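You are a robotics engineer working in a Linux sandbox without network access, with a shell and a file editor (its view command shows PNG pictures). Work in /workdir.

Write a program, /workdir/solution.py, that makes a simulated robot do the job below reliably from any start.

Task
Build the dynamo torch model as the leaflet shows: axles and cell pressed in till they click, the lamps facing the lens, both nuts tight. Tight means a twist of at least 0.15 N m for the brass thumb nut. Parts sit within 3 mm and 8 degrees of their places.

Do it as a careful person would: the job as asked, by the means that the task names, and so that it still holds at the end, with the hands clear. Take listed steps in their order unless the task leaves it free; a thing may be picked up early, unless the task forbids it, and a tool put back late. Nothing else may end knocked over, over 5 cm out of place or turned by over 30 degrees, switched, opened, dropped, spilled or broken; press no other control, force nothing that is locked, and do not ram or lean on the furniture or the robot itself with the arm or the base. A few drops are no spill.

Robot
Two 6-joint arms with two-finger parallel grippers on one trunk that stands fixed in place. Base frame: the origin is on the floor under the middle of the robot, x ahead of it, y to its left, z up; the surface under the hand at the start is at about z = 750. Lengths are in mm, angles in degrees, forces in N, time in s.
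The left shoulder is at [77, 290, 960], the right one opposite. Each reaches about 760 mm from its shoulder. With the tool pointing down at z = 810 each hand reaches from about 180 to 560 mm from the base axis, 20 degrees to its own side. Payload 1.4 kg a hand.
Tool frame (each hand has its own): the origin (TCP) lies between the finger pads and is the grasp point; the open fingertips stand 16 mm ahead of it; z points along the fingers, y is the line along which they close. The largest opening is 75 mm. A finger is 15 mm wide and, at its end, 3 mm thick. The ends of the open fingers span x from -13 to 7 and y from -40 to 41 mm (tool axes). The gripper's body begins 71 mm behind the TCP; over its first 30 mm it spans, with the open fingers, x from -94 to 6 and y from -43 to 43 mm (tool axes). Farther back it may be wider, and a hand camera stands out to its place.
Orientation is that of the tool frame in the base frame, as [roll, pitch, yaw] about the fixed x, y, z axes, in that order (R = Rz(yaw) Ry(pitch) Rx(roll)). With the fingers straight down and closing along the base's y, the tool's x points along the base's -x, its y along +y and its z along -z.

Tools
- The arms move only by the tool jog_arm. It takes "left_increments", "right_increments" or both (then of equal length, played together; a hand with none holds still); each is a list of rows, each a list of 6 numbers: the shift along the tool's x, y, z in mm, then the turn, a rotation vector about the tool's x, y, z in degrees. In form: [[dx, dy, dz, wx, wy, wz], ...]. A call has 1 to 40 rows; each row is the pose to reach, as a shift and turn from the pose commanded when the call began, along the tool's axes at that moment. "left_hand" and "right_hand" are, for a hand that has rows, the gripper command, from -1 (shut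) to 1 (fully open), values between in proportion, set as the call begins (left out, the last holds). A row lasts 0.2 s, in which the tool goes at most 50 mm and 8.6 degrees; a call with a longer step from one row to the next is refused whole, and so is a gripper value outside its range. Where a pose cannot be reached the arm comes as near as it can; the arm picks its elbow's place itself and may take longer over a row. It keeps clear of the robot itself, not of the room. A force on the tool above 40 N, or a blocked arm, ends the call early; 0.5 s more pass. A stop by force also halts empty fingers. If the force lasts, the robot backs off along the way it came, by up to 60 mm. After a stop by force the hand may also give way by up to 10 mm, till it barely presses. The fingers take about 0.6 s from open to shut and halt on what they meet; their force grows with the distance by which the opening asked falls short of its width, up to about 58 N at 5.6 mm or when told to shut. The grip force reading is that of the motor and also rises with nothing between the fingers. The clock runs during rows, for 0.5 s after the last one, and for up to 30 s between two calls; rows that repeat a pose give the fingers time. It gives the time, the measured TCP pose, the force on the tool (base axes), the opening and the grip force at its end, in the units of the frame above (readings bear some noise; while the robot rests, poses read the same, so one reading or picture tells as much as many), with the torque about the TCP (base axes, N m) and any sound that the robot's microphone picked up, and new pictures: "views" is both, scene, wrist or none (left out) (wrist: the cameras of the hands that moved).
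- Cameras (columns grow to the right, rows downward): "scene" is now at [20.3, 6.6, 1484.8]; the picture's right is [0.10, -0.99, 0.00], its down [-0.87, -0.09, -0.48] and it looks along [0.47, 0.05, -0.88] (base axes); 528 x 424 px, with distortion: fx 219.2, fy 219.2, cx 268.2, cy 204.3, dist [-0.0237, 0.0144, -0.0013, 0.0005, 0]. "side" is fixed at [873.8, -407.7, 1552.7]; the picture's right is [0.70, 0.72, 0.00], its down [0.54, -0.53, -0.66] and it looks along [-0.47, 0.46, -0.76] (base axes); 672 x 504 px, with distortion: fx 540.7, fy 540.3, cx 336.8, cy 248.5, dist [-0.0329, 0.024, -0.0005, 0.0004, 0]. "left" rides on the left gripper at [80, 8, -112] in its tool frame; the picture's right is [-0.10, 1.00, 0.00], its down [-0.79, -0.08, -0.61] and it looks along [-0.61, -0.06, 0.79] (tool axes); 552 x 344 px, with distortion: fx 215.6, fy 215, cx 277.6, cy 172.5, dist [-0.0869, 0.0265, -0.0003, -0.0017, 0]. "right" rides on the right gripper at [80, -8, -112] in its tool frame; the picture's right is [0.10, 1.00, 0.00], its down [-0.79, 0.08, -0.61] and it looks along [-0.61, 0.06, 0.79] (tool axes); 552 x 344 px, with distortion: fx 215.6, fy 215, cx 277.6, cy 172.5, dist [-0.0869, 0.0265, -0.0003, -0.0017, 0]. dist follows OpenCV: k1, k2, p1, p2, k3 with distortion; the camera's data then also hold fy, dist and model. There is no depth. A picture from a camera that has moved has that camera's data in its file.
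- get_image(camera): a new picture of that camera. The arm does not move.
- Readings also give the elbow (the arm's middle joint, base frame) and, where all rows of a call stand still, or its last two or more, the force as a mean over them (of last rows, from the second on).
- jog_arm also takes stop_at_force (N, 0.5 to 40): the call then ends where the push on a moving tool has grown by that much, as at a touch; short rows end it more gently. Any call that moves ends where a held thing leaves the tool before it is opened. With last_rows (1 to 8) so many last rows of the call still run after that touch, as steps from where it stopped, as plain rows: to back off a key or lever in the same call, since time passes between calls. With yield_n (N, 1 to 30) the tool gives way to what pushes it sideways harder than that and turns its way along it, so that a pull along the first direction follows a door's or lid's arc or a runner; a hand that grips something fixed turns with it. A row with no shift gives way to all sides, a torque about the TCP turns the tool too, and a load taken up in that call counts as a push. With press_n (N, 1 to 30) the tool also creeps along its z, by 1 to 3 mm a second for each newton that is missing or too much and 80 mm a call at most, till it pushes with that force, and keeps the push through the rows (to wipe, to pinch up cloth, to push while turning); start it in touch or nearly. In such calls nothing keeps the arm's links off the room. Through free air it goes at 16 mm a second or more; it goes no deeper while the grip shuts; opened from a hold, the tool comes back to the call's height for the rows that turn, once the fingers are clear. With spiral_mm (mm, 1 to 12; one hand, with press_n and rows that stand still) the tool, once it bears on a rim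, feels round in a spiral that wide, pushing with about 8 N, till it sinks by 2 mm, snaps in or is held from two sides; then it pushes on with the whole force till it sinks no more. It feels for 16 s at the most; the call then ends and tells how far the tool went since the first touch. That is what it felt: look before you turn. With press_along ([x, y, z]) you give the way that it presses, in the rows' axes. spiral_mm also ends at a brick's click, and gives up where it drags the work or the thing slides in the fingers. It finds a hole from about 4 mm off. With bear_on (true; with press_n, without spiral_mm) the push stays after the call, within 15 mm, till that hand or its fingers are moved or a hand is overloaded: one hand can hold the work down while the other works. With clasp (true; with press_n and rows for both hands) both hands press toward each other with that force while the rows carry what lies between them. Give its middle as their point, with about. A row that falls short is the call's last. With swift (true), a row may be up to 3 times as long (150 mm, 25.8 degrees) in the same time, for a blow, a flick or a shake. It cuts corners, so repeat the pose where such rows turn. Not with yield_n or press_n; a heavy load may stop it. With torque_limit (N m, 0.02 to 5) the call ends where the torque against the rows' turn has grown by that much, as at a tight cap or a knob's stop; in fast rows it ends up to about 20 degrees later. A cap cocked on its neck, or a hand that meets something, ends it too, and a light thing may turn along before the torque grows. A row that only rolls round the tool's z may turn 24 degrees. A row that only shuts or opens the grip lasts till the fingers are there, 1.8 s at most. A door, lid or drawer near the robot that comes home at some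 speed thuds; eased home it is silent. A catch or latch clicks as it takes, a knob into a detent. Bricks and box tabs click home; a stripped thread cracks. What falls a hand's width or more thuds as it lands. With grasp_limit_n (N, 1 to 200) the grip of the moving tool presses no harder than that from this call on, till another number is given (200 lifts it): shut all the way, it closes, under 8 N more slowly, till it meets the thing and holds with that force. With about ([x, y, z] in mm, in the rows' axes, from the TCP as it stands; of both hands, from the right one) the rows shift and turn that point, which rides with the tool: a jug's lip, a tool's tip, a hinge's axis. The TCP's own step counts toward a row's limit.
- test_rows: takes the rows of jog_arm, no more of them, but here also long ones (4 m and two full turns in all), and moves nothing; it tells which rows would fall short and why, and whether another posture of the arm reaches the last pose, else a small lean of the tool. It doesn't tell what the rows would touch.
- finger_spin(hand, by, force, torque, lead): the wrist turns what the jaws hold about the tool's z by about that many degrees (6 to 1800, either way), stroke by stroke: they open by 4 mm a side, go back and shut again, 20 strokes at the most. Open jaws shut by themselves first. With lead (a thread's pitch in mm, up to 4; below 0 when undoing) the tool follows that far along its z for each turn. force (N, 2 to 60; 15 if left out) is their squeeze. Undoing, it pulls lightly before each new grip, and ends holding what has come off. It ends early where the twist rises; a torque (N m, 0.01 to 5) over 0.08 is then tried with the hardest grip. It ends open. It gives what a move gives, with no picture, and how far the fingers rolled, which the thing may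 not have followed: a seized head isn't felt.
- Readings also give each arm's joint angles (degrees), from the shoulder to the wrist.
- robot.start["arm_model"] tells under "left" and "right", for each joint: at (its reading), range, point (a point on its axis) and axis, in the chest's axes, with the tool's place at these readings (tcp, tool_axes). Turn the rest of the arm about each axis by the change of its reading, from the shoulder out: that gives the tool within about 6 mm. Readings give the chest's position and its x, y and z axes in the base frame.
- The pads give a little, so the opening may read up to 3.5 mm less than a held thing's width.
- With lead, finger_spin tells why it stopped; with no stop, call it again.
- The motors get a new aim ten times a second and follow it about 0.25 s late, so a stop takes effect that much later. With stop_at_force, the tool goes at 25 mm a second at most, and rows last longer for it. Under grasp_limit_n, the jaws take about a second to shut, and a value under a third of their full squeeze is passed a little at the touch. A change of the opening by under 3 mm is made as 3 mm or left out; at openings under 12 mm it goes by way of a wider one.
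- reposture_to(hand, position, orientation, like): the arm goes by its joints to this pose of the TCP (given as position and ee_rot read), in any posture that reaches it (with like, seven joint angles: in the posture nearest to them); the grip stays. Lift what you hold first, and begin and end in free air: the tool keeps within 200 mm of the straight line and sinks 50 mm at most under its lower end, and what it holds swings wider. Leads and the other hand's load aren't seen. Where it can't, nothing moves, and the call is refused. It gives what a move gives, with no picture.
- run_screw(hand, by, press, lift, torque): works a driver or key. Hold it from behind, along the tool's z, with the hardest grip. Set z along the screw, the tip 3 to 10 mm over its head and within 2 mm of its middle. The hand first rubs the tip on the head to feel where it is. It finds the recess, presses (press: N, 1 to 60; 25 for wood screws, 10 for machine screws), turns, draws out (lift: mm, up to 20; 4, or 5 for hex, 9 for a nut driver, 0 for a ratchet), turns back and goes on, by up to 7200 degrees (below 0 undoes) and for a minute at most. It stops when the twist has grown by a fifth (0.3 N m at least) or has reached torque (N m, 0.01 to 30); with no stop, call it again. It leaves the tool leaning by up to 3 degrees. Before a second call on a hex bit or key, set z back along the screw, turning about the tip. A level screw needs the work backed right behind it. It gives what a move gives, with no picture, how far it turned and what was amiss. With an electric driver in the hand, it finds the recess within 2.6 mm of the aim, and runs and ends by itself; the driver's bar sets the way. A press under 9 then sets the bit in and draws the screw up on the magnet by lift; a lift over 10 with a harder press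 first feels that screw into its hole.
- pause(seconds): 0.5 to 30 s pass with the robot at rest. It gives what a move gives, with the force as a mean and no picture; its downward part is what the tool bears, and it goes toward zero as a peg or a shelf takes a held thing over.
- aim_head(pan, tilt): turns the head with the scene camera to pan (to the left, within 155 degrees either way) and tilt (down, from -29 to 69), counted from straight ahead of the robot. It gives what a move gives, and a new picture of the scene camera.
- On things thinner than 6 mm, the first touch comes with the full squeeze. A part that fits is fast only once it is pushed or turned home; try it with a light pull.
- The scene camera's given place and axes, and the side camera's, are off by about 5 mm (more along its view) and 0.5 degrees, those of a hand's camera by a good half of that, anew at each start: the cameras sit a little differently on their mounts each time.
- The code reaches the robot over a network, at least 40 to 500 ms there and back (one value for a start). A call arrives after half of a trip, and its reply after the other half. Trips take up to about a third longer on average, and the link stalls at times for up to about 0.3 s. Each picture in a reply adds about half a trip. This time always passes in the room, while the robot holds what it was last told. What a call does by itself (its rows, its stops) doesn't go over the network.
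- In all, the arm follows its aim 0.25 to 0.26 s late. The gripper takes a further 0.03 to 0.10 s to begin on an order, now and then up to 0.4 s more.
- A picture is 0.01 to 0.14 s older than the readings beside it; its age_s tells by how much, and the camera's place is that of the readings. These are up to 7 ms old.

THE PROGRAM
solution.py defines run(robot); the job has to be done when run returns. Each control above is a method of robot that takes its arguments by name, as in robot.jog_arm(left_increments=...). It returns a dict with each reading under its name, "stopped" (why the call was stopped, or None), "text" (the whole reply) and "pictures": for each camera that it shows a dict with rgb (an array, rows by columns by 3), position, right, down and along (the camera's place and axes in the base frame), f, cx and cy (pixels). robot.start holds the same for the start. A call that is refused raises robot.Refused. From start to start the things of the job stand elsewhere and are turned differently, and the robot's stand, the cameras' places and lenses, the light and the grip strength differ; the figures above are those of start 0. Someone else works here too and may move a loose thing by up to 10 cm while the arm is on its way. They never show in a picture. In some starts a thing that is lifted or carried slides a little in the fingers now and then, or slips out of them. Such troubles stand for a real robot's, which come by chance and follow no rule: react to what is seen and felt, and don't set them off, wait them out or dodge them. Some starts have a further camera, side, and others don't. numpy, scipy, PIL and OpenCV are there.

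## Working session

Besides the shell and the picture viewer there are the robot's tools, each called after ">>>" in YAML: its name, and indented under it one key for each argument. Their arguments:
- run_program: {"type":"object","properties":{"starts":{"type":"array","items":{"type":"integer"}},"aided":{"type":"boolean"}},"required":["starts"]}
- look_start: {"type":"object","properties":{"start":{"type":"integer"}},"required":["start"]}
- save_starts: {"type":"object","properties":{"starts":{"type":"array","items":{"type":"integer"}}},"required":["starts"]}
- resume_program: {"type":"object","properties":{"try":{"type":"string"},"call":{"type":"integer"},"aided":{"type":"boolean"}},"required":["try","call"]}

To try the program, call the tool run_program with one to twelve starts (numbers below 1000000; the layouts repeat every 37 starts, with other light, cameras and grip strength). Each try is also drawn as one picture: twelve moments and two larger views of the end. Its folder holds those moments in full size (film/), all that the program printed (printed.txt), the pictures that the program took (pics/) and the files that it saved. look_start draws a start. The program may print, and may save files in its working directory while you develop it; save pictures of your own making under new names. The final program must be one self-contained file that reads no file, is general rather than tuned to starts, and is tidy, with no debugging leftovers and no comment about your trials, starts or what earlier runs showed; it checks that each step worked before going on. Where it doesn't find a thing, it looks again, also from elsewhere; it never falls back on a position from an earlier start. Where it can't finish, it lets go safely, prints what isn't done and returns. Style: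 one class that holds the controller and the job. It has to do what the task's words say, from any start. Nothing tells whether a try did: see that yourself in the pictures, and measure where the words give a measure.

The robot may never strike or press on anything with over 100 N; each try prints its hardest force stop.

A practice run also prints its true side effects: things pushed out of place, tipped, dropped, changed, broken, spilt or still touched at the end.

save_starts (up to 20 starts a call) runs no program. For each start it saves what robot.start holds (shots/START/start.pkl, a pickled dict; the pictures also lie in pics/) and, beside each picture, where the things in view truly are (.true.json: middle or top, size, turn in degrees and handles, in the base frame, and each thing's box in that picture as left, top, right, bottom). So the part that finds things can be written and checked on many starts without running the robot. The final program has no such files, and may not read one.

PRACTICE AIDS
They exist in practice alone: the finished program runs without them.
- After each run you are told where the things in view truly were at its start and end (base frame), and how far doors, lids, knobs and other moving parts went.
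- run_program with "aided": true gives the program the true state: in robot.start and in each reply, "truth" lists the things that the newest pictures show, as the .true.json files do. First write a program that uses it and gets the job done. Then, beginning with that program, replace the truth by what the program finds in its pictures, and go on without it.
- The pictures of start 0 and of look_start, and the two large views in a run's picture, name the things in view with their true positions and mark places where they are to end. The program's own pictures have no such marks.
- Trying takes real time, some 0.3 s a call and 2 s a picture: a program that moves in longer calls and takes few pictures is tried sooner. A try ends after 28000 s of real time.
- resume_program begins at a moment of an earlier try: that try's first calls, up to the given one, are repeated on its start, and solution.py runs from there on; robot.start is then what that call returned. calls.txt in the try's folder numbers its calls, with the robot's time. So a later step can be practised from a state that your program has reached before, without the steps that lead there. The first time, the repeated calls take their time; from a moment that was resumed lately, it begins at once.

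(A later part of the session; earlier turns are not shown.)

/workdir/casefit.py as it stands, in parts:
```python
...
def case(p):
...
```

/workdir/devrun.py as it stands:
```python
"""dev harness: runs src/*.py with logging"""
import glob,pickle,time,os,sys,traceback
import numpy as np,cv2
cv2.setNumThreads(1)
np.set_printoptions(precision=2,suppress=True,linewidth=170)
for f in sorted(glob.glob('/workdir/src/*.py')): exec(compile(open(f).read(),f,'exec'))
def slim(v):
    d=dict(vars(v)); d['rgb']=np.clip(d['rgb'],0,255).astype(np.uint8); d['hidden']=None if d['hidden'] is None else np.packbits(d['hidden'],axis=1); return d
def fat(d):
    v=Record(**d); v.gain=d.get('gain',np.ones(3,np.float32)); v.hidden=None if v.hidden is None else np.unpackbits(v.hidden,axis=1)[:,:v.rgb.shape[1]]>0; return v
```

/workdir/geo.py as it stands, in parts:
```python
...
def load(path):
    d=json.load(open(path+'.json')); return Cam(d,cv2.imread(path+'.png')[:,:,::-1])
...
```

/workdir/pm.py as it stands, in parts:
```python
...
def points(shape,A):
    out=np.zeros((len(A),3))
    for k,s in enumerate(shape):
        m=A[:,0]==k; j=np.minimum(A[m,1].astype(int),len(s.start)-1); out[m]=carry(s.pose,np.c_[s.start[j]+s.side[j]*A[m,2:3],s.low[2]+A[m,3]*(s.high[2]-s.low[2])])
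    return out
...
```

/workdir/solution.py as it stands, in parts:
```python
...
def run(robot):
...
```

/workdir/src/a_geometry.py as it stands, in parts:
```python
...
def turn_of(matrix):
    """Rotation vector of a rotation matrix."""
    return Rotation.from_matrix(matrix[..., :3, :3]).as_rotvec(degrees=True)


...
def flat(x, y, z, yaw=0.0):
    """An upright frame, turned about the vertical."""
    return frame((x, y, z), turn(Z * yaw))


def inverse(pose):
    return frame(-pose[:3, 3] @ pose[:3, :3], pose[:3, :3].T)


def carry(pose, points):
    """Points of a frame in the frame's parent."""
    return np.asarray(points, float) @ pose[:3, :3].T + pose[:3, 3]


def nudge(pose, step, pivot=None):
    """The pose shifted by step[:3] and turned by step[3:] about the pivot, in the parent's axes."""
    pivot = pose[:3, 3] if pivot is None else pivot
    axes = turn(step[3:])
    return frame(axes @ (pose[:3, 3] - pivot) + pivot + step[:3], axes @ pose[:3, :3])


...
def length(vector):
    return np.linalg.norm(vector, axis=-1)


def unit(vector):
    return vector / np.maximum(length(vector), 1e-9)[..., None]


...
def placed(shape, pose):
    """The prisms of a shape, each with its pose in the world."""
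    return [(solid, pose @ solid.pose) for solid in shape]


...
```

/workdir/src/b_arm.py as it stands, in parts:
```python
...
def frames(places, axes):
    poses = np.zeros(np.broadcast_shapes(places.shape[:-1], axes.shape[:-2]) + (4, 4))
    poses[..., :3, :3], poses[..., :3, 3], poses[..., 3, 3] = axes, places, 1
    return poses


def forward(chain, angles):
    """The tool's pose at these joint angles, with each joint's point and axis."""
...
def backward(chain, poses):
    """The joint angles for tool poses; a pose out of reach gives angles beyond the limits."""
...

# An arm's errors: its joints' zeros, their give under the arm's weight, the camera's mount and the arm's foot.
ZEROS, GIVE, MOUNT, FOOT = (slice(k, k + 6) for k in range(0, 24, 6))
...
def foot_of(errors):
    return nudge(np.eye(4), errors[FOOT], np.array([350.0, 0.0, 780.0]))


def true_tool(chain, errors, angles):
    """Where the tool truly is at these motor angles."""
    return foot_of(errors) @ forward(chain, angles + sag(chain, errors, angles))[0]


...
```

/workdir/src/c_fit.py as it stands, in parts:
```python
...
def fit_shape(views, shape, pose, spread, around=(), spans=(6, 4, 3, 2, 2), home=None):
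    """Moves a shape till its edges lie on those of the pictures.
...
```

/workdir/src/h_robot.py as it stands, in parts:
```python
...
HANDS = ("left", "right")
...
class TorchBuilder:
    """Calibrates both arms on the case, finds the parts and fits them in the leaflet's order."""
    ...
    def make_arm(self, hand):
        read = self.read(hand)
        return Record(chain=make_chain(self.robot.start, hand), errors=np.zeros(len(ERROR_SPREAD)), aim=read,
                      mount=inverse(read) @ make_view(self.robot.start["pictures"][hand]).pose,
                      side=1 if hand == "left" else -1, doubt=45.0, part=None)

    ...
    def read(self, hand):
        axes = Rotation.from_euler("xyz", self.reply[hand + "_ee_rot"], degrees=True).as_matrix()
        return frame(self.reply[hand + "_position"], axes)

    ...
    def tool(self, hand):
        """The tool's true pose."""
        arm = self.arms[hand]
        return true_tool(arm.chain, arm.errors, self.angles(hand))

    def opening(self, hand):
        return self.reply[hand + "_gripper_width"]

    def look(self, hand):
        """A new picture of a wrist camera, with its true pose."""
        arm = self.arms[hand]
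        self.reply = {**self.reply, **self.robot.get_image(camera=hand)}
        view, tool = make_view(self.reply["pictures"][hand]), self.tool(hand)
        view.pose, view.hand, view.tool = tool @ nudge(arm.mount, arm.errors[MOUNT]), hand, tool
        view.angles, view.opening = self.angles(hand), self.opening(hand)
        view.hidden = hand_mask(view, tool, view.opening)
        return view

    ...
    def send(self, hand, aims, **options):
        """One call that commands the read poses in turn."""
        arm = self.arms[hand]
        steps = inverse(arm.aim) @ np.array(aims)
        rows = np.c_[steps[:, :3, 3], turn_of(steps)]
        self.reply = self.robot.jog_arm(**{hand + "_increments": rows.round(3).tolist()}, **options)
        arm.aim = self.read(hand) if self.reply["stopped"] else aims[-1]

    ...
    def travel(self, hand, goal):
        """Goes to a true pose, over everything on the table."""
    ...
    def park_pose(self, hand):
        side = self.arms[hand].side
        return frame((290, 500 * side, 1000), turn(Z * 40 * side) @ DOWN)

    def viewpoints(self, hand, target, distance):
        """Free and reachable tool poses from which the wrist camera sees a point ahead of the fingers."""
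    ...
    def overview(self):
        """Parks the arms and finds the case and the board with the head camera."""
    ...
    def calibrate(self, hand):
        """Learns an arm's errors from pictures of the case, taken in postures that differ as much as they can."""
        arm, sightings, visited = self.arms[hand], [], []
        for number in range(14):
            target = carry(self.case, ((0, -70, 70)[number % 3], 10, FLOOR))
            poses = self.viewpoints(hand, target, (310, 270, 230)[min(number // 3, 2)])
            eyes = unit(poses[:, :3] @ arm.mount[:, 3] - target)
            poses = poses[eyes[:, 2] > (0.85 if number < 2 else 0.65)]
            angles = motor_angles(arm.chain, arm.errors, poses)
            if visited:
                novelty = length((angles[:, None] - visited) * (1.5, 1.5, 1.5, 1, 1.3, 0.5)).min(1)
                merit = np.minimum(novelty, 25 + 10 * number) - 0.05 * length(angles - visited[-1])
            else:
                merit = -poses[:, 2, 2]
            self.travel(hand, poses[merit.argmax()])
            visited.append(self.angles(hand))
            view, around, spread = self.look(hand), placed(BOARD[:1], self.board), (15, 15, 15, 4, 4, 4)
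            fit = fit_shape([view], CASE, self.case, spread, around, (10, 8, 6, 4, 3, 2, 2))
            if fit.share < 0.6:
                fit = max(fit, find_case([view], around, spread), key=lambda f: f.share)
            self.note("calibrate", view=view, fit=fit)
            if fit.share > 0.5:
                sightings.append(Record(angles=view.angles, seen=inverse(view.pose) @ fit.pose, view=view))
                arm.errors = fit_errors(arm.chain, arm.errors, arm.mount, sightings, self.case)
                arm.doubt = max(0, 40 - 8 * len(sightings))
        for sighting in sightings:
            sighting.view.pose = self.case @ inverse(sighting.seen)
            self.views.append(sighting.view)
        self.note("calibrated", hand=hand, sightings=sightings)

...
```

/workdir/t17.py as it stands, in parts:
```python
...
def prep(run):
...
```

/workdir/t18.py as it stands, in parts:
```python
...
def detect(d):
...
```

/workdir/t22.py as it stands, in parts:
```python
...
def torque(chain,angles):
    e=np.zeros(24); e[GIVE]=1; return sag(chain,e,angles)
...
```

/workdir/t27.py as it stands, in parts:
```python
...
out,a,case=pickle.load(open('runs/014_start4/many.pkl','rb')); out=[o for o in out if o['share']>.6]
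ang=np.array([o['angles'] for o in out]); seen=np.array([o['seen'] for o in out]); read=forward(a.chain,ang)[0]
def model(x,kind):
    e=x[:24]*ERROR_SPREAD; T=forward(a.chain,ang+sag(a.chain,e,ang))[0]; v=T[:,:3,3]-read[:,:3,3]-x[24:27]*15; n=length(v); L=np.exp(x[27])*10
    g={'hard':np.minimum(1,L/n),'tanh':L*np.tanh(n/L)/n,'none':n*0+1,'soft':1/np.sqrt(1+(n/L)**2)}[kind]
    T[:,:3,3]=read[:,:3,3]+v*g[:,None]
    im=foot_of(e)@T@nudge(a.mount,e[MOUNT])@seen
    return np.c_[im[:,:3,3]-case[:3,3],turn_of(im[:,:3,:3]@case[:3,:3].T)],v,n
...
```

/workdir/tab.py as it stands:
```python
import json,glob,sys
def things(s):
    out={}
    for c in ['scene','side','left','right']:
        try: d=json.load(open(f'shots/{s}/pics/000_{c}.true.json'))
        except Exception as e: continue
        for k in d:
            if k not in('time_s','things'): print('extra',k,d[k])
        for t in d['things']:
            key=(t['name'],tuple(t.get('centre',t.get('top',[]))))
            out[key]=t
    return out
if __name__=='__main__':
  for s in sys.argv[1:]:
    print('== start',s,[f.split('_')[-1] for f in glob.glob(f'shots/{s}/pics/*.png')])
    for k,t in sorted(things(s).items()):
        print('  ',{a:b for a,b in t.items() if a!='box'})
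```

```bash
cd /workdir && cat > t28.py <<'E'
exec(open('t27.py').read().split("for kind in(")[0])
def res(x):
    m=model(np.r_[x,0,0,0,0],'none')[0]; return m
w=np.ones(len(ang)); x=a.errors/ERROR_SPREAD
for it in range(5):
    x=least_squares(lambda x:np.r_[(res(x)/W*w[:,None]).ravel(),x],x,max_nfev=10).x; m=res(x); w=1/(1+(length(m[:,:3])/1.5)**2)
print((x*ERROR_SPREAD)); e=x*ERROR_SPREAD
T=true_tool(a.chain,e,ang); pts=forward(a.chain,ang)[1]
u=m[:,:3]@unit(np.array([.93,.12,.33])); print(u.round(0))
for k in np.argsort(-length(m[:,:3]))[:22]: print(k,ang[k].round(),(T[k]@a.mount)[:3,3].round(),m[k],T[k,:3,3]-read[k,:3,3]-m[k,:3])
E
python t28.py
```

```text
[-1.35 -0.53  0.69  4.83 -0.01  2.56  0.    0.06 -0.09  0.39 -0.21  0.   -2.84  0.27  2.27 -0.12 -0.3   0.02 21.88  2.52 -1.53  0.08 -0.35  0.88]
[ 1.  2.  0. -0. -1.  9. -0. -0.  4. -0.  2.  0.  0.  8. -0. -1.  2.  1.  0. -0.  6.  7.  2. -0. -1. -0. -0.  0.  1. -1. -0. -1.  1.  0.  1.  6.  0.  1. -0.  0. -0. -0.
 -0. -1.  1. -0. -0. -0. -0. -0.  6. -2.  1.  6. -1. -0.  0. -0.  1.  0.  1. -0. -0.  0.  0. -1.  1.  1. -1.  0.]
5 [33. 52. 36. 73. 77.  6.] [ 397.  -79. 1038.] [8.44 2.24 3.65 0.31 0.03 0.25] [  0.2  -17.64  -8.62]
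13 [20. 56. 50. 66. 52. 44.] [ 432.  -74. 1026.] [ 7.32  1.55  2.65  0.28 -0.57  0.06] [  5.29 -11.17  -3.29]
21 [ 17.  51.  52.  68.  52. -39.] [ 472. -214.  955.] [ 6.45  1.21  2.66  0.19 -0.38 -0.08] [ -0.2  -11.82  -3.74]
50 [ 22.  51.  51.  71.  58. -21.] [ 434. -178.  984.] [ 5.82  1.25  2.26  0.17 -0.2  -0.13] [  1.29 -12.86  -2.48]
53 [12. 46. 52. 71. 60.  8.] [ 420. -190. 1039.] [ 5.49  1.12  2.32  0.07 -0.12 -0.01] [ 1.84 -9.05 -2.75]
35 [ 22.  48.  52.  70.  50. -66.] [ 512. -187.  957.] [ 5.14  1.34  1.88  0.21 -0.26  0.02] [  1.2  -14.64  -5.31]
20 [19. 54. 58. 61. 52. 45.] [ 431.  -84. 1012.] [ 5.17  0.96  2.    0.24 -0.44 -0.04] [  7.18 -10.25  -2.66]
8 [26. 53. 55. 57. 61. 17.] [407. -87. 972.] [2.96 2.31 1.49 0.22 0.21 0.15] [  6.68 -14.65  -3.83]
10 [ 48.  15. 102.  34. 112. 103.] [ 300.   72. 1010.] [ 2.28 -2.29 -0.22 -0.1  -0.3  -0.34] [ 13.65 -16.94 -11.65]
1 [29. 51. 55. 60. 72. 64.] [ 411.   13. 1010.] [1.4  2.46 0.9  0.22 0.08 0.24] [ 10.21 -16.03  -5.52]
29 [ 21.  32.  77.  50.  53. -49.] [ 458. -207.  970.] [-1.51  1.95 -0.27  0.04 -0.06  0.17] [  7.39 -14.21  -5.53]
16 [ 58.  31.  91.  26. 109. -34.] [346. -55. 965.] [ 1.79 -1.68  0.23  0.22 -0.12 -0.15] [ 14.27 -20.24 -10.48]
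17 [ 44.  27.  96.  34. 112.  75.] [312.  36. 937.] [ 1.05 -1.96 -0.4  -0.07 -0.03 -0.11] [ 12.41 -16.8   -8.46]
24 [  31.   24.   98.   33.   57. -104.] [ 515. -126.  961.] [-1.27  1.79  0.06  0.13 -0.21  0.32] [ 10.38 -18.61 -12.3 ]
37 [ 44.  24.  81.  52.  96. -35.] [ 372. -136. 1048.] [ 0.86 -1.95  0.1  -0.02  0.19 -0.23] [  9.17 -17.82  -7.38]
51 [39. 48. 56. 52. 91. 52.] [367.  43. 988.] [-1.75  0.8  -0.87 -0.05  0.25  0.14] [ 13.71 -18.09  -7.57]
32 [  52.   21.  110.   13.   97. -104.] [ 446.  -46. 1010.] [ 1.04 -1.52  0.57 -0.11  0.17 -0.14] [ 15.34 -19.73 -16.4 ]
66 [ 33.  44.  65.  54.  51. -94.] [542. -84. 933.] [ 0.93 -0.02  1.65 -0.15 -0.89  0.34] [  8.23 -17.57  -9.98]
54 [ 30.   7. 116.  22.  65. -86.] [ 451. -195.  978.] [-0.94  1.57  0.05 -0.02 -0.32  0.32] [  9.33 -17.21 -14.23]
22 [ 57.  22.  99.  29. 110. -33.] [326. -89. 990.] [ 1.64 -0.67  0.39  0.21 -0.2  -0.1 ] [ 13.81 -20.92 -10.08]
11 [  40.   26.   88.   46.   87. -104.] [ 504. -103. 1026.] [ 0.81 -1.55 -0.39 -0.33 -0.31 -0.04] [  9.44 -19.1   -9.79]
68 [30. 23. 97. 27. 87. 22.] [ 344. -101.  963.] [-1.61  0.67 -0.01 -0.12 -0.02  0.21] [ 10.22 -14.91  -9.75]
```

```bash
cd /workdir && cat >> t28.py <<'E'
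print()
U=unit(m[np.argsort(-u)[:7],:3].mean(0)); print(U, case[:3,3]); u=m[:,:3]@U
g=u>1.8
for nm,P in [('J%d'%(k+1),pts[:,k]) for k in (2,3,4,5)]+[('tcp',read[:,:3,3]),('cam',(read@a.mount)[:,:3,3])]:
    best=None
    for tr in range(20):
        rng=np.random.default_rng(tr); n0=unit(U+rng.normal(0,.5,3))*.1; 
        r=least_squares(lambda p:np.maximum(0,(P-P[g].mean(0))@p[:3]+p[3])-u,np.r_[n0,5])
        if best is None or r.cost<best.cost: best=r
    print(nm,'%.2f'%best.fun.std(),best.x[:3]*100,best.x[3])
for nm,P in [('q',ang),('q+sag',ang)]:
    r=least_squares(lambda p:np.maximum(0,(P-P[g].mean(0))@p[:6]+p[6])-u,np.r_[np.zeros(6),5]); print(nm,r.fun.std(),r.x)
E
python t28.py | tail -10
```

```text
[0.91 0.2  0.36] [461.14  43.58 760.  ]
J3 1.18 [  6.    -2.04 -14.93] 5.303742112605158
J4 0.75 [27.18  8.13 10.63] 5.946948183581823
J5 0.85 [45.22 11.95 12.49] 5.66744194228773
J6 0.85 [44.51 11.23 12.25] 5.650986331120795
tcp 1.82 [14.84  1.21  0.83] 2.652244078483598
cam 2.10 [ 0.3  -0.76  1.36] 1.285798982511091
q 0.6126473414349849 [-0.01  0.1  -0.34  0.06 -0.17  0.01  6.01]
q+sag 0.6126473414349849 [-0.01  0.1  -0.34  0.06 -0.17  0.01  6.01]
```

```bash
cd /workdir && cat > t29.py <<'E'
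exec(open('t27.py').read().split("def model")[0])
def jac(chain,q):
    T,p,ax=forward(chain,q); return np.concatenate([np.radians(np.cross(ax,T[...,None,:3,3]-p)),ax],-1).swapaxes(-1,-2)
def model(x,kind):
    e=x[:24]*ERROR_SPREAD; q=ang+sag(a.chain,e,ang); T=forward(a.chain,q)[0]; e0=x[24:27]*15; L=np.exp(x[27])*5
    dq=np.linalg.solve(jac(a.chain,q if 'q' in kind else ang),np.broadcast_to(np.r_[e0,0,0,0],q.shape)[...,None])[...,0]
    if 'tot' in kind:
        lam=np.linspace(1,0,101); n=np.abs((q-ang)[:,None]+lam[:,None]*dq[:,None]).max(2); lam=np.array([np.interp(L,np.maximum.accumulate(r[::-1]),lam[::-1]) for r in n]); n=n[:,0]
    else:
        n=np.abs(dq).max(1) if 'inf' in kind else length(dq); lam=np.minimum(1,L/n)
    T[:,:3,3]+=lam[:,None]*e0
    im=foot_of(e)@T@nudge(a.mount,e[MOUNT])@seen
    return np.c_[im[:,:3,3]-case[:3,3],turn_of(im[:,:3,:3]@case[:3,:3].T)],lam,n
for kind in('inf','two','infq','twoq','tot'):
    x0=np.r_[a.errors/ERROR_SPREAD,20/15,4/15,8/15,0]; x0[18:21]-=x0[24:27]*15/ERROR_SPREAD[18:21]; x0[27]=np.log(np.percentile(model(x0,kind)[2],80)/5)
    r=least_squares(lambda x:np.r_[(model(x,kind)[0]/W).ravel(),x],x0,max_nfev=40)
    m,lam,n=model(r.x,kind); print(kind,round(r.cost),m.std(0),'e0',r.x[24:27]*15,'L %.1f'%(np.exp(r.x[27])*5),np.percentile(lam,[0,10,25,50]),'\n   ',(r.x[:24]*ERROR_SPREAD))
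E
python t29.py
```

```text
inf 388 [0.9  0.89 0.48 0.17 0.28 0.15] e0 [20.66 -0.63  5.48] L 10.4 [0.49 0.83 1.   1.  ] 
    [-2.29  0.2   0.71  4.66 -0.01  2.67  0.    0.05 -0.07  0.23  0.17  0.   -2.96  0.1   1.77 -0.1  -0.29  0.03 -2.85  7.66 -3.11  0.32 -0.68  1.92]
two 385 [0.88 0.89 0.47 0.17 0.28 0.15] e0 [21.22 -0.64  5.82] L 13.5 [0.5  0.84 1.   1.  ] 
    [-2.26  0.21  0.71  4.66 -0.01  2.67  0.    0.05 -0.07  0.23  0.18  0.   -2.96  0.1   1.76 -0.1  -0.29  0.03 -3.22  7.55 -3.44  0.32 -0.68  1.89]
infq 392 [0.91 0.91 0.48 0.17 0.28 0.15] e0 [20.81 -0.44  5.49] L 10.5 [0.5  0.84 1.   1.  ] 
    [-0.62  0.19  0.72  4.65 -0.    2.67 -0.    0.05 -0.06  0.22  0.17  0.   -2.95  0.1   1.75 -0.1  -0.29  0.03  5.92 -0.22 -3.1   0.32 -0.67  0.25]
twoq 389 [0.9  0.91 0.47 0.17 0.28 0.15] e0 [21.39 -0.48  5.83] L 13.6 [0.5  0.84 1.   1.  ] 
    [-0.6   0.2   0.71  4.66 -0.01  2.67 -0.    0.05 -0.06  0.22  0.18  0.   -2.96  0.1   1.73 -0.1  -0.29  0.03  5.47 -0.24 -3.43  0.33 -0.67  0.23]
tot 369 [0.83 0.88 0.4  0.17 0.28 0.15] e0 [19.26 -0.32  6.72] L 10.3 [0.5  0.79 0.98 1.  ] 
    [-2.14 -0.16  0.87  4.86 -0.04  2.64 -0.    0.06 -0.07  0.15  0.17  0.   -3.02  0.14  1.05 -0.09 -0.29  0.03  0.26  7.4  -6.34  0.29 -0.67  1.73]
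```

```bash
cd /workdir && cat > t30.py <<'E'
exec(open('t29.py').read().split("def model")[0])
def model(x,kind):
    e=x[:24]*ERROR_SPREAD; q=ang+sag(a.chain,e,ang); e0=x[24:27]*15; L=np.exp(x[27])*5
    J=jac(a.chain,q if 'Q' in kind else ang); b=np.broadcast_to(np.r_[e0,0,0,0],q.shape)[...,None]
    if 'damp' in kind:
        S=np.r_[1,1,1,[17.45*np.exp(x[28])]*3][:,None]; J=J*S; dq=(J.swapaxes(1,2)@np.linalg.solve(J@J.swapaxes(1,2)+np.eye(6)*(L/10)**2,b))[...,0]; n=length(dq)*0+5
    else:
        dq=np.linalg.solve(J,b)[...,0]
        if 'tot' in kind:
            dq=dq+q-ang; q=ang
        n=np.abs(dq).max(1) if 'inf' in kind else length(dq)
        if 'cap' in kind: dq=dq*np.minimum(1,L/n)[:,None]
        if 'clip' in kind: dq=np.clip(dq,-L,L)
        if 'tanh' in kind: dq=dq*(np.tanh(n/L)*L/n)[:,None]
    T=forward(a.chain,q+dq)[0]
    im=foot_of(e)@T@nudge(a.mount,e[MOUNT])@seen
    return np.c_[im[:,:3,3]-case[:3,3],turn_of(im[:,:3,:3]@case[:3,:3].T)],n
for kind in('lin','linQ','cap inf','cap two','cap inf Q','clip inf','tanh two','damp','damp Q','cap inf tot'):
    x0=np.r_[a.errors/ERROR_SPREAD,20/15,0,6/15,0,0]; x0[18:21]-=x0[24:27]*15/ERROR_SPREAD[18:21]; x0[27]=np.log(np.percentile(model(x0,kind)[1],85)/5)
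    r=least_squares(lambda x:np.r_[(model(x,kind)[0]/W).ravel(),x],x0,max_nfev=40)
    m,n=model(r.x,kind); print(kind,round(r.cost),m.std(0),'e0',r.x[24:27]*15,'L %.1f %.2f'%(np.exp(r.x[27])*5,r.x[28]),(r.x[:24]*ERROR_SPREAD)[[0,1,2,3,4,5,18,19,20,23]])
E
python t30.py
```

```text
Traceback (most recent call last):
  File "/workdir/t30.py", line 1, in <module>
    exec(open('t29.py').read().split("def model")[0])
    ~~~~^^^^^^^^^^^^^^^^^^^^^^^^^^^^^^^^^^^^^^^^^^^^^
  File "<string>", line 1
    exec(open('t27.py').read().split("
                                     ^
SyntaxError: unterminated string literal (detected at line 1)
```

```bash
cd /workdir && python - <<'E'
s=open('t30.py').read().split('\n',1)[1]
h=open('t27.py').read().split('def model')[0]+'''def jac(chain,q):
    T,p,ax=forward(chain,q); return np.concatenate([np.radians(np.cross(ax,T[...,None,:3,3]-p)),ax],-1).swapaxes(-1,-2)
'''
open('head30.py','w').write(h); open('t30.py','w').write("exec(open('head30.py').read())\n"+s)
E
python t30.py
```

```text
lin 382 [0.87 0.84 0.52 0.18 0.28 0.14] e0 [ 39.8  -13.74  -5.46] L 5.0 0.00 [ 0.39 -0.37  0.97  4.63  0.11  2.71 -4.33 10.25  5.63 -0.69]
linQ 410 [1.02 0.85 0.5  0.17 0.28 0.16] e0 [ 36.24 -13.88  -2.56] L 5.0 0.00 [ 0.27 -0.3   1.08  4.65 -0.34  2.78 -2.86 10.37  1.64 -0.64]
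cap inf 376 [0.87 0.88 0.5  0.16 0.28 0.15] e0 [22.52 -1.59  5.62] L 12.1 0.00 [-0.52  0.28  0.92  4.5   0.1   2.67  6.42  1.82 -1.95  0.18]
cap two 374 [0.85 0.89 0.49 0.16 0.28 0.15] e0 [22.4  -1.83  5.86] L 15.1 0.00 [-0.52  0.27  0.91  4.51  0.1   2.67  6.58  2.05 -2.3   0.18]
cap inf Q 394 [0.94 0.89 0.51 0.17 0.28 0.15] e0 [20.82 -0.77  5.39] L 11.2 0.00 [-0.61  0.17  1.03  4.48 -0.1   2.7   6.72  0.79 -3.44  0.24]
clip inf 394 [0.95 0.83 0.53 0.17 0.28 0.15] e0 [ 33.78 -10.49   0.98] L 25.2 0.00 [ 0.12  0.31  1.    4.53  0.15  2.69 -0.62  8.    3.03 -0.42]
tanh two 383 [0.89 0.82 0.53 0.18 0.28 0.14] e0 [ 37.12 -14.2   -0.47] L 78.8 0.00 [ 0.31 -0.15  0.92  4.55  0.14  2.69 -2.03 10.75  1.36 -0.62]
damp 384 [0.88 0.84 0.52 0.18 0.28 0.14] e0 [ 39.57 -13.64  -5.03] L 1.2 0.32 [ 0.38 -0.37  1.    4.62  0.1   2.71 -4.09 10.2   5.19 -0.68]
damp Q 413 [1.02 0.85 0.5  0.17 0.28 0.16] e0 [ 36.03 -13.75  -2.34] L 0.9 0.26 [ 0.26 -0.29  1.09  4.64 -0.34  2.78 -2.68 10.28  1.44 -0.63]
cap inf tot 382 [0.87 0.83 0.51 0.18 0.28 0.15] e0 [ 39.59 -13.08  -4.29] L 24.8 0.00 [ 0.01 -0.39  1.04  4.6   0.1   2.68 -6.02 11.6   4.46 -0.31]
```

```bash
cd /workdir && cat > t31.py <<'E'
exec(open('head30.py').read())
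T_=torque(a.chain,ang); aim=np.array([o['aim'] for o in out]); prev=np.sign(ang-np.roll(ang,1,0))
EX={'none':(0,0),'scale':(6,.02),'lash':(6,.3),'hyst':(6,.3),'aim':(6,.5),'links':(6,2.),'sincos':(12,1.),'focal':(1,.01),'tilt':(18,.3),'give':(6,.5),'mountrot':(3,1.),'base':(3,1.)}
def model(x,ext):
    e=x[:24]*ERROR_SPREAD; q=ang+sag(a.chain,e,ang); e0=x[24:27]*15; L=np.exp(x[27])*12; p=x[28:]*EX[ext][1]; ch=copy.copy(a.chain); S=seen; M=nudge(a.mount,e[MOUNT])
    dq=np.linalg.solve(jac(a.chain,ang),np.broadcast_to(np.r_[e0,0,0,0],q.shape)[...,None])[...,0]; q=q+dq*np.minimum(1,L/length(dq))[:,None]
    if ext=='scale': q=q+p*(ang-ang.mean(0))
    if ext=='lash': q=q+p*np.tanh(T_/.02)
    if ext=='hyst': q=q+p*prev
    if ext=='aim': q=q+p*(aim-ang)
    if ext=='give': q=q+p*T_
    if ext=='sincos': q=q+p[:6]*np.sin(np.radians(ang))+p[6:]*np.cos(np.radians(ang))
    if ext=='links':
        ch.points=ch.points.copy(); ch.points[1,0]+=p[0]; ch.points[2,2]+=p[1]; ch.points[3,0]+=p[2]; ch.points[4,2]+=p[3]; ch.points[4,1]+=p[4]; ch.points[5,0]+=p[5]
    if ext=='tilt': ch.axes=unit(ch.axes+np.radians(p.reshape(6,3)))
    if ext=='focal': S=seen.copy(); S[:,2,3]*=1+p[0]
    if ext=='mountrot': M=nudge(M,np.r_[0,0,0,p])
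    im=foot_of(e)@forward(ch,q)[0]@M@S
    return np.c_[im[:,:3,3]-case[:3,3],turn_of(im[:,:3,:3]@case[:3,:3].T)]
x0=np.r_[a.errors/ERROR_SPREAD,20/15,0,6/15,0]; x0[18:21]-=x0[24:27]*15/ERROR_SPREAD[18:21]
for ext in EX:
    r=least_squares(lambda x:np.r_[(model(x,ext)/W).ravel(),x],np.r_[x0,np.zeros(EX[ext][0])],max_nfev=25); m=model(r.x,ext)
    if ext=='none': x0=r.x; M0=m
    print(ext,round(r.cost),m.std(0),'e0',r.x[24:27]*15,r.x[28:]*EX[ext][1])
for k in np.argsort(ang[:,5])[::2]: print(ang[k].round(),M0[k])
E
python t31.py
```

```text
none 373 [0.85 0.88 0.49 0.16 0.28 0.15] e0 [22.84 -1.95  5.8 ] []
scale 357 [0.83 0.87 0.45 0.17 0.27 0.14] e0 [23.25 -1.83  5.76] [-0.    0.01  0.01  0.    0.   -0.  ]
lash 349 [0.81 0.86 0.48 0.17 0.26 0.14] e0 [22.93 -2.16  5.68] [-0.    0.    0.01  0.05  0.12  0.09]
hyst 293 [0.68 0.63 0.44 0.17 0.28 0.11] e0 [20.29 -0.35  5.63] [-0.11 -0.02  0.01  0.01 -0.01 -0.02]
aim 332 [0.79 0.75 0.45 0.16 0.28 0.13] e0 [20.89 -0.58  5.54] [-0.37 -0.06 -0.07 -0.1   0.12 -0.04]
links 368 [0.83 0.88 0.46 0.16 0.28 0.15] e0 [23.49 -1.79  5.69] [-1.4   1.95  1.37 -0.46  0.35  0.35]
sincos 354 [0.83 0.86 0.46 0.17 0.26 0.15] e0 [22.71 -2.02  5.7 ] [ 0.05  0.2   0.21 -0.2   0.18 -0.06  0.13 -0.76 -0.34 -0.42 -0.02 -0.1 ]
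focal 372 [0.85 0.88 0.49 0.16 0.28 0.15] e0 [22.96 -1.84  5.97] [-0.]
tilt 353 [0.76 0.88 0.47 0.16 0.28 0.15] e0 [21.44 -2.42  5.74] [-0.27  0.03 -0.    0.3  -0.   -0.06  0.25 -0.    0.08  0.13 -0.    0.19  0.   -0.08  0.15 -0.15 -0.05  0.  ]
give 366 [0.85 0.88 0.48 0.17 0.27 0.14] e0 [22.67 -1.92  5.73] [ 0.    0.05 -0.07  0.16  0.12  1.2 ]
mountrot 373 [0.85 0.88 0.49 0.16 0.28 0.15] e0 [22.84 -1.95  5.8 ] [-0.09 -0.27  0.2 ]
base 373 [0.85 0.88 0.49 0.16 0.28 0.15] e0 [22.84 -1.95  5.8 ] [0. 0. 0.]
[  31.   24.   98.   33.   57. -104.] [-0.9   1.43  0.3   0.13 -0.13  0.27]
[  40.   26.   88.   46.   87. -104.] [ 0.94 -0.98 -0.19 -0.3  -0.26 -0.05]
[  25.   40.   62.   67.   50. -102.] [ 0.42 -0.08 -0.11  0.05 -0.3  -0.03]
[ 50.  52.  45.  77. 102. -95.] [-0.62 -0.27 -0.34 -0.42 -0.33  0.08]
[ 30.   7. 116.  22.  65. -86.] [-0.52  1.64  0.29  0.07 -0.2   0.26]
[ 51.  17. 116.  13.  97. -79.] [-0.27  0.33  0.48 -0.13  0.26 -0.04]
[ 61.  45.  61.  57. 106. -77.] [-0.86  0.14 -0.2   0.04  0.14  0.09]
[ 16.  40.  66.  66.  50. -69.] [ 0.4  -0.24 -0.56 -0.03 -0.07 -0.11]
[ 22.  48.  52.  70.  50. -66.] [ 0.29  0.82  0.13  0.11 -0.19  0.03]
[ 50.  19. 111.  14. 101. -50.] [-0.55  0.51  0.48  0.01  0.01  0.06]
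[ 21.  32.  77.  50.  53. -49.] [-1.2   1.52 -0.6   0.02  0.04  0.14]
[ 20.  30.  82.  47.  53. -48.] [ 0.22  0.06 -0.74 -0.01  0.05 -0.13]
[ 17.  51.  52.  68.  52. -39.] [ 0.98  0.92  0.86  0.11 -0.29 -0.06]
[ 44.  24.  81.  52.  96. -35.] [ 1.2  -1.18  0.05 -0.01  0.25 -0.24]
[ 57.  22.  99.  29. 110. -33.] [ 1.49 -0.33  0.33  0.2  -0.17 -0.08]
[ 19.  40.  63.  59.  54. -24.] [ 0.69 -0.56 -0.05 -0.01  0.17 -0.2 ]
[ 40.  26.  90.  35.  83. -16.] [ 0.04  0.19 -0.08  0.15  0.12 -0.1 ]
[ 52.  31.  87.  31. 102.  -7.] [-0.08  0.21 -0.03 -0.04  0.05 -0.  ]
[17. 41. 68. 54. 60. -3.] [-0.81 -0.27 -0.29 -0.13  0.33 -0.13]
[47. 31. 90. 17. 92.  1.] [-0.29  0.41  0.17 -0.   -0.15 -0.05]
[12. 46. 52. 71. 60.  8.] [ 0.13  1.03  0.3   0.03 -0.    0.  ]
[ 52.  41.  65.  48. 110.   9.] [ 0.63 -0.51 -0.56  0.06 -0.2   0.03]
[35. 46. 50. 67. 93. 15.] [-1.89  0.53 -0.9   0.19  0.1   0.28]
[30. 23. 97. 27. 87. 22.] [-1.31  0.96  0.34 -0.04  0.05  0.17]
[11. 44. 72. 58. 52. 42.] [-1.04 -0.25 -0.28 -0.05  0.21 -0.06]
[19. 54. 58. 61. 52. 45.] [ 1.77 -0.01  0.92  0.13 -0.35 -0.01]
[39. 48. 56. 52. 91. 52.] [-2.15  0.29 -0.97 -0.06  0.25  0.11]
[10. 29. 97. 37. 54. 60.] [-0.32 -1.46 -0.48 -0.22  0.81 -0.14]
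[23. 45. 78. 37. 54. 65.] [-0.3  -1.24 -0.12  0.12 -0.05 -0.05]
[ 46.  39.  73.  56. 114.  68.] [-0.03 -0.4  -0.13 -0.1   0.01  0.1 ]
[ 44.  27.  96.  34. 112.  75.] [ 0.95 -1.64 -0.17 -0.03  0.01 -0.11]
[ 37.   9. 114.  23. 101.  82.] [ 0.68 -0.1   0.04  0.04  0.03 -0.09]
[30. 27. 89. 45. 92. 96.] [ 0.08 -0.04  0.47  0.27  0.72 -0.16]
[ 38.   7. 112.  28.  97. 100.] [ 0.04  1.28 -0.81  0.01 -0.1   0.03]
[ 46.  42.  58.  60.  94. 104.] [ 0.07 -1.05 -0.59  0.08  0.02 -0.24]
```

```bash
cd /workdir && cat > t32.py <<'E'
exec(open('head30.py').read())
from tab import things
R=[]
for d in D:
    s=int(d.run[9:]); tc=[t for k,t in things(s).items() if 'case' in k[0]][0]; d.true=flat(*tc['centre'][:2],760,tc['yaw']); ch=d.a.chain
    st=pickle.load(open(f'shots/{s}/start.pkl','rb')); q0=np.array(st[d.h+'_joint angles'])[MOVING_JOINTS]
    prev=np.sign(d.angles-np.roll(d.angles,1,0)); prev[0]=1; Ji=np.linalg.inv(jac(ch,d.angles))[:,:,:3]
    def model(x):
        e=x[:24]*ERROR_SPREAD; e[FOOT]*=(.05,.05,.1,.3,.3,.3); q=d.angles+sag(ch,e,d.angles); dq=Ji@(x[24:27]*20); q=q+dq*np.minimum(1,15/length(dq))[:,None]; q[:,0]-=(.08+x[27]*.1)*prev[:,0]
        im=foot_of(e)@forward(ch,q)[0]@nudge(d.a.mount,e[MOUNT])@d.seen
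        return np.c_[im[:,:3,3]-d.true[:3,3],turn_of(im[:,:3,:3]@d.true[:3,:3].T)]
    r=least_squares(lambda x:np.r_[(model(x)/W).ravel(),x],np.r_[d.a.errors/ERROR_SPREAD,.1,0,0,0],max_nfev=20); e=r.x[:24]*ERROR_SPREAD; e0=r.x[24:27]*20
    err=lambda q,e=e,ch=ch:(forward(ch,q+sag(ch,e,q))[0]-forward(ch,q)[0])[...,:3,3]
    R.append((d,e,e0,q0,err)); print(s,d.h[0],'rms %.2f'%model(r.x)[:,:3].std(),'lash %.2f'%(.08+r.x[27]*.1),'e0',e0.round(1),'-err(q0)',-err(q0).round(1),'world',gap(d.case,d.true)[[0,1,5]].round(1),e[:6].round(1))
r=least_squares(lambda q:np.concatenate([e0+err(q) for d,e,e0,q0,err in R]),R[0][3]); print(r.x,r.fun.reshape(-1,3).std(0),r.fun.reshape(-1,3).mean(0))
print(np.std([e0+err(q0) for d,e,e0,q0,err in R],0),np.std([e0 for d,e,e0,q0,err in R],0))
E
python t32.py
```

```text
0 l rms 0.53 lash 0.11 e0 [11.4  1.6 -2.8] -err(q0) [ 9.3 -4.2 -0.6] world [-2.6  1.  -0.2] [-0.7  0.5 -0.6  2.8 -1.6 -0.1]
0 r rms 0.83 lash 0.03 e0 [ 5.8  1.6 -1.6] -err(q0) [6.2 5.5 1. ] world [-2.6  1.  -0.2] [-1.4  0.7 -0.3  1.8 -2.4 -3.3]
1 l rms 0.48 lash 0.08 e0 [ 7.8 -3.1  1.3] -err(q0) [ 2.3 -6.7  2.7] world [ 9.9  7.2 -0.7] [ 0.2  0.2  0.   1.1  1.9 -0.6]
1 r rms 0.77 lash 0.08 e0 [12.2 -0.6  1.5] -err(q0) [ 5.3 10.3  5.6] world [ 9.9  7.2 -0.7] [ 0.7  1.1  0.4  1.5  1.7 -5. ]
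2 l rms 0.46 lash 0.09 e0 [17.1 -1.4 -3.8] -err(q0) [15.9 -4.  -2.2] world [ 6.5  2.1 -0.4] [-1.1 -0.2  0.5  3.7 -2.2 -1.4]
2 r rms 0.46 lash 0.05 e0 [ 4.6 -0.6  2.3] -err(q0) [1.  1.6 4.4] world [ 6.5  2.1 -0.4] [-0.2 -0.1  0.7  0.1  0.2  3. ]
3 l rms 0.54 lash 0.07 e0 [12.4  1.9  1.8] -err(q0) [ 6.3 -4.9  3. ] world [ 8.6  6.  -0.1] [0.2 0.2 0.6 1.7 0.6 1.3]
3 r rms 0.48 lash 0.09 e0 [ 6.3  0.9 -2.7] -err(q0) [4.5 2.3 1.2] world [ 8.6  6.  -0.1] [-0.2 -0.5  0.5  0.8 -0.2  1. ]
4 l rms 0.40 lash 0.07 e0 [ 6.5  1.4 -1.6] -err(q0) [ 3.9 -2.8  0.2] world [ 6.1 -1.5 -0.2] [-0.2  0.1 -0.3  1.5 -0.2  1.6]
4 r rms 0.67 lash 0.09 e0 [23.6 -1.2 -0.7] -err(q0) [ 17.8 -15.2  -1.4] world [ 6.1 -1.5 -0.2] [-0.1 -0.6  1.   4.5  0.3  2.6]
5 l rms 0.53 lash 0.03 e0 [-0.9  2.7  0.1] -err(q0) [-2.2  4.6  1.8] world [3.  1.1 0. ] [ 0.3 -0.6  0.7 -1.4  0.   2.1]
5 r rms 0.79 lash 0.02 e0 [-5.3  2.   1.2] -err(q0) [-5.8 -0.3  3.9] world [3.  1.1 0. ] [-0.6 -0.6  1.1 -2.   0.2  1.4]
7 l rms 0.46 lash 0.10 e0 [13.   1.  -1.4] -err(q0) [ 6.5 -5.7  0.4] world [-0.1  0.3  0.1] [ 0.2 -0.2 -0.1  2.4  1.1  4.4]
7 r rms 0.43 lash 0.04 e0 [ 2.8  2.8 -2.2] -err(q0) [ 2.5  4.5 -0.7] world [-0.1  0.3  0.1] [ 0.6 -0.5  0.8 -0.2  2.  -3. ]
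8 l rms 0.42 lash 0.08 e0 [2.1 2.7 1.3] -err(q0) [-0.1  2.4  1.2] world [-3.   6.7 -0.4] [ 0.3  0.2 -0.5  0.4  0.6  3.7]
8 r rms 0.43 lash -0.06 e0 [16.7  3.9 -5.2] -err(q0) [13.9 11.9 -1.5] world [-3.   6.7 -0.4] [ 0.2 -0.5  0.2  3.8  1.6 -0.9]
10 l rms 0.41 lash 0.11 e0 [1.3 1.6 1.6] -err(q0) [-1.9  1.9  3.5] world [ 0.1 -0.7  0. ] [-0.3  0.1  0.7 -1.1 -1.6 -2.8]
10 r rms 0.53 lash 0.06 e0 [-4.8 -0.2 -1. ] -err(q0) [-4.6  2.2  2.1] world [ 0.1 -0.7  0. ] [-0.3 -0.7  0.4 -1.9 -0.4  0.7]
11 l rms 0.47 lash 0.05 e0 [ 1.9 -5.4 -0.8] -err(q0) [-1.4 -6.1  1. ] world [-10.    5.5  -0.5] [-0.1 -0.5  0.2 -0.1  1.3 -2.2]
11 r rms 0.53 lash 0.11 e0 [ 6.5 -4.8 -2.3] -err(q0) [ 4.6 -1.8 -1. ] world [-10.    5.5  -0.5] [-0.5 -0.4  0.6  0.8 -1.9  1.8]
12 l rms 0.47 lash 0.07 e0 [ 5.2  0.6 -0.9] -err(q0) [ 3.1 -1.4  0.7] world [ 0.5  8.2 -0. ] [-0.6 -0.2  0.1  0.9 -0.1  4. ]
12 r rms 0.50 lash 0.08 e0 [12.7 -0.8 -1. ] -err(q0) [ 7.  -4.4  1.9] world [ 0.5  8.2 -0. ] [ 0.3  0.   0.8  1.5  0.  -1.5]
13 l rms 0.49 lash 0.09 e0 [-2.1  2.3  2.6] -err(q0) [-4.2  4.4  3.1] world [-0.5  1.5  0.3] [ 0.5 -0.   0.1 -1.5  0.5  0.8]
13 r rms 0.54 lash 0.03 e0 [ 9.   5.7 -5.6] -err(q0) [ 8.3 13.2 -2.5] world [-0.5  1.5  0.3] [ 0.2 -0.6  0.1  2.9  2.  -2.9]
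[ -1.75  32.09 123.75  27.01  83.05  -9.06] [1.55 1.47 1.49] [-0.3  -0.24 -0.91]
[2.15 5.26 1.14] [6.97 2.53 2.22]
```

```bash
cd /workdir && python - <<'E'
s=open('src/b_arm.py').read()
i=s.index("# An arm's errors:")
s=s[:i]+'''# An arm's errors: its joints' zeros, their give under the arm's weight, the camera's mount, the arm's foot, the
# shift that makes up for the zeros in the trimmed posture (it fades as the arm stretches) and the first joint's play.
ZEROS, GIVE, MOUNT, FOOT = (slice(k, k + 6) for k in range(0, 24, 6))
TRIM, FADE, PLAY = slice(24, 27), 27, 28
USUAL_ERRORS = np.array([0, 0, .4, 0, 0, 0, 0, .05, -.02, .26, .26, 0] + [0] * 12 + [0, 0, -0.9, 27, 0.08])
ERROR_SPREAD = np.array([1, 1, 1, 3, 3, 3, .01, .04, .08, .25, .3, .01, 3, 3, 3, .3, .3, .3,
                         10, 10, 5, .4, .5, .6, 1.7, 1.7, 1.7, 3, .04])
TRIMMED_POSTURE = np.array([0.0, 32.0, 124.0, 24.0, 90.0, 0.0])
LINK_MASSES = np.array([0.8, 1.0, 0.4, 0.8])
LINKS_CARRIED = np.arange(6)[:, None] <= np.array([1, 2, 3, 5])


def sag(chain, errors, angles):
    """By how much the links' angles differ from the motors'."""
    tool, points, axes = forward(chain, angles)
    middles = np.stack([points[..., 1:3, :].mean(-2), points[..., 2:4, :].mean(-2), points[..., 4, :],
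                        tool[..., :3, :] @ (-30, 0, -80, 1)], -2)
    moment = ((middles[..., None, :, :] - points[..., None, :]) * (LINKS_CARRIED * LINK_MASSES)[..., None]).sum(-2)
    return errors[ZEROS] + errors[GIVE] * (np.cross(moment, -0.00981 * Z) * axes).sum(-1)


def trim(chain, errors, angles=None):
    """The shift of the tool that comes on top of the joints' errors."""
    tools = forward(chain, TRIMMED_POSTURE + np.outer((0, 1), sag(chain, errors, TRIMMED_POSTURE)))[0]
    shift = tools[0, :3, 3] - tools[1, :3, 3] + errors[TRIM]
    if angles is None:
        return shift
    shoulder, elbow, wrist = np.moveaxis(forward(chain, angles)[1][..., 1:4, :], -2, 0)
    fold = length(np.cross(unit(elbow - shoulder), unit(wrist - elbow)))
    return shift * np.minimum(1, errors[FADE] * fold / (np.abs(unit(wrist - shoulder) @ shift) + 1e-6))[..., None]


def shifted(poses, shift):
    return frames(poses[..., :3, 3] + shift, poses[..., :3, :3])


def foot_of(errors):
    return nudge(np.eye(4), errors[FOOT], np.array([350.0, 0.0, 780.0]))


def true_tool(chain, errors, angles, slack=0.0):
    """Where the tool truly is at these motor angles; slack is the side (-1 to 1) that the first motor pushed last."""
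    links = angles + sag(chain, errors, angles) - np.multiply.outer(slack * errors[PLAY], np.eye(6)[0])
    return foot_of(errors) @ shifted(forward(chain, links)[0], trim(chain, errors, angles))


def motor_angles(chain, errors, poses):
    """The motor angles that truly bring the tool to the poses."""
    poses, shift = inverse(foot_of(errors)) @ poses, trim(chain, errors)
    for _ in range(6):
        links = backward(chain, shifted(poses, -shift))
        angles = links - sag(chain, errors, links - errors[ZEROS])
        shift, before = trim(chain, errors, angles), shift
        if np.abs(shift - before).max() < 0.05:
            break
    return angles


def joint_room(chain, errors, poses):
    """By how many degrees the poses stay within the joints' limits, both as they are and as they are read."""
    poses = inverse(foot_of(errors)) @ poses
    angles = np.stack([backward(chain, poses), backward(chain, shifted(poses, -trim(chain, errors))) - errors[ZEROS]])
    return np.minimum(angles - chain.limits[:, 0], chain.limits[:, 1] - angles).min((0, -1))


def sighting_misses(chain, errors, mount, sightings):
    """How far each sighting of a landmark puts it from its place."""
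    angles, slack, seen, places = (np.array([vars(s)[key] for s in sightings])
                                   for key in ("angles", "slack", "seen", "place"))
    implied = true_tool(chain, errors, angles, slack) @ nudge(mount, errors[MOUNT]) @ seen
    return np.c_[implied[:, :3, 3] - places[:, :3, 3], turn_of(implied[:, :3, :3] @ places[:, :3, :3].swapaxes(1, 2))]


def fit_errors(chain, errors, mount, sightings):
    """The arm's errors that best explain its camera's sightings of landmarks."""
    def residuals(scaled):
        misses = sighting_misses(chain, USUAL_ERRORS + scaled * ERROR_SPREAD, mount, sightings)
        misses = (misses / [0.5, 0.5, 0.5, 0.18, 0.18, 0.15]).ravel()
        return np.r_[misses / (1 + (misses / 3) ** 2) ** 0.25, scaled]

    return USUAL_ERRORS + least_squares(residuals, (errors - USUAL_ERRORS) / ERROR_SPREAD, max_nfev=20).x * ERROR_SPREAD
'''
open('src/b_arm.py','w').write(s)
s=open('src/h_robot.py').read()
s=s.replace('errors=np.zeros(len(ERROR_SPREAD)), aim=read,','errors=USUAL_ERRORS, aim=read, slack=0.0,')
s=s.replace('return true_tool(arm.chain, arm.errors, self.angles(hand))','return true_tool(arm.chain, arm.errors, self.angles(hand), arm.slack)')
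s=s.replace('view.angles, view.opening = self.angles(hand), self.opening(hand)','view.angles, view.slack, view.opening = self.angles(hand), arm.slack, self.opening(hand)')
s=s.replace('''        self.reply = self.robot.jog_arm(**{hand + "_increments": rows.round(3).tolist()}, **options)
''','''        before = self.angles(hand)[0]
        self.reply = self.robot.jog_arm(**{hand + "_increments": rows.round(3).tolist()}, **options)
        swings, after = backward(arm.chain, np.array(aims))[:, 0], self.angles(hand)[0]
        for swing in np.diff(np.r_[before, swings[np.abs(swings - swings[-1]) > 0.5], after]):
            arm.slack = np.clip(arm.slack + swing / USUAL_ERRORS[PLAY], -1, 1)
''')
s=s.replace('sightings.append(Record(angles=view.angles, seen=inverse(view.pose) @ fit.pose, view=view))','sightings.append(Record(angles=view.angles, slack=view.slack, seen=inverse(view.pose) @ fit.pose,\n                                        place=self.case, view=view))')
s=s.replace('arm.mount, sightings, self.case)','arm.mount, sightings)')
open('src/h_robot.py','w').write(s)
E
cat > solution.py <<'E'
import os; os.environ['OPENBLAS_NUM_THREADS']='1'
exec(open('/workdir/devrun.py').read())
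def run(robot):
    b=TorchBuilder(robot); b.overview(); O={}
    for h in HANDS:
      b.calibrate(h); a=b.arms[h]; rng=np.random.default_rng(1); out=[]
      for k in range(36):
        target=carry(b.case,(rng.uniform(-60,60),10,FLOOR)); P=b.viewpoints(h,target,rng.uniform(200,330))
        P=P[unit(P[:,:3]@a.mount[:,3]-target)[:,2]>.55]
        if not len(P): continue
        q=motor_angles(a.chain,a.errors,P); i=np.argmin(np.abs(q[:,2]-rng.uniform(20,90))+np.abs(q[:,0]-rng.uniform(-10,60))*.3+rng.uniform(0,12,len(q)))
        b.travel(h,P[i]); v=b.look(h)
        f=fit_shape([v],CASE,b.case,(15,15,15,4,4,4),placed(BOARD[:1],b.board),(10,8,6,4,3,2,2))
        out.append(Record(angles=v.angles,slack=v.slack,seen=inverse(v.pose)@f.pose,place=b.case,share=f.share,count=f.count,info=f.information,aim=backward(a.chain,a.aim),miss=gap(v.tool,P[i]),view=slim(v)))
      O[h]=(out,a); b.travel(h,b.park_pose(h))
    pickle.dump(O,open('many.pkl','wb'))
E
```

```text
(no output)
```

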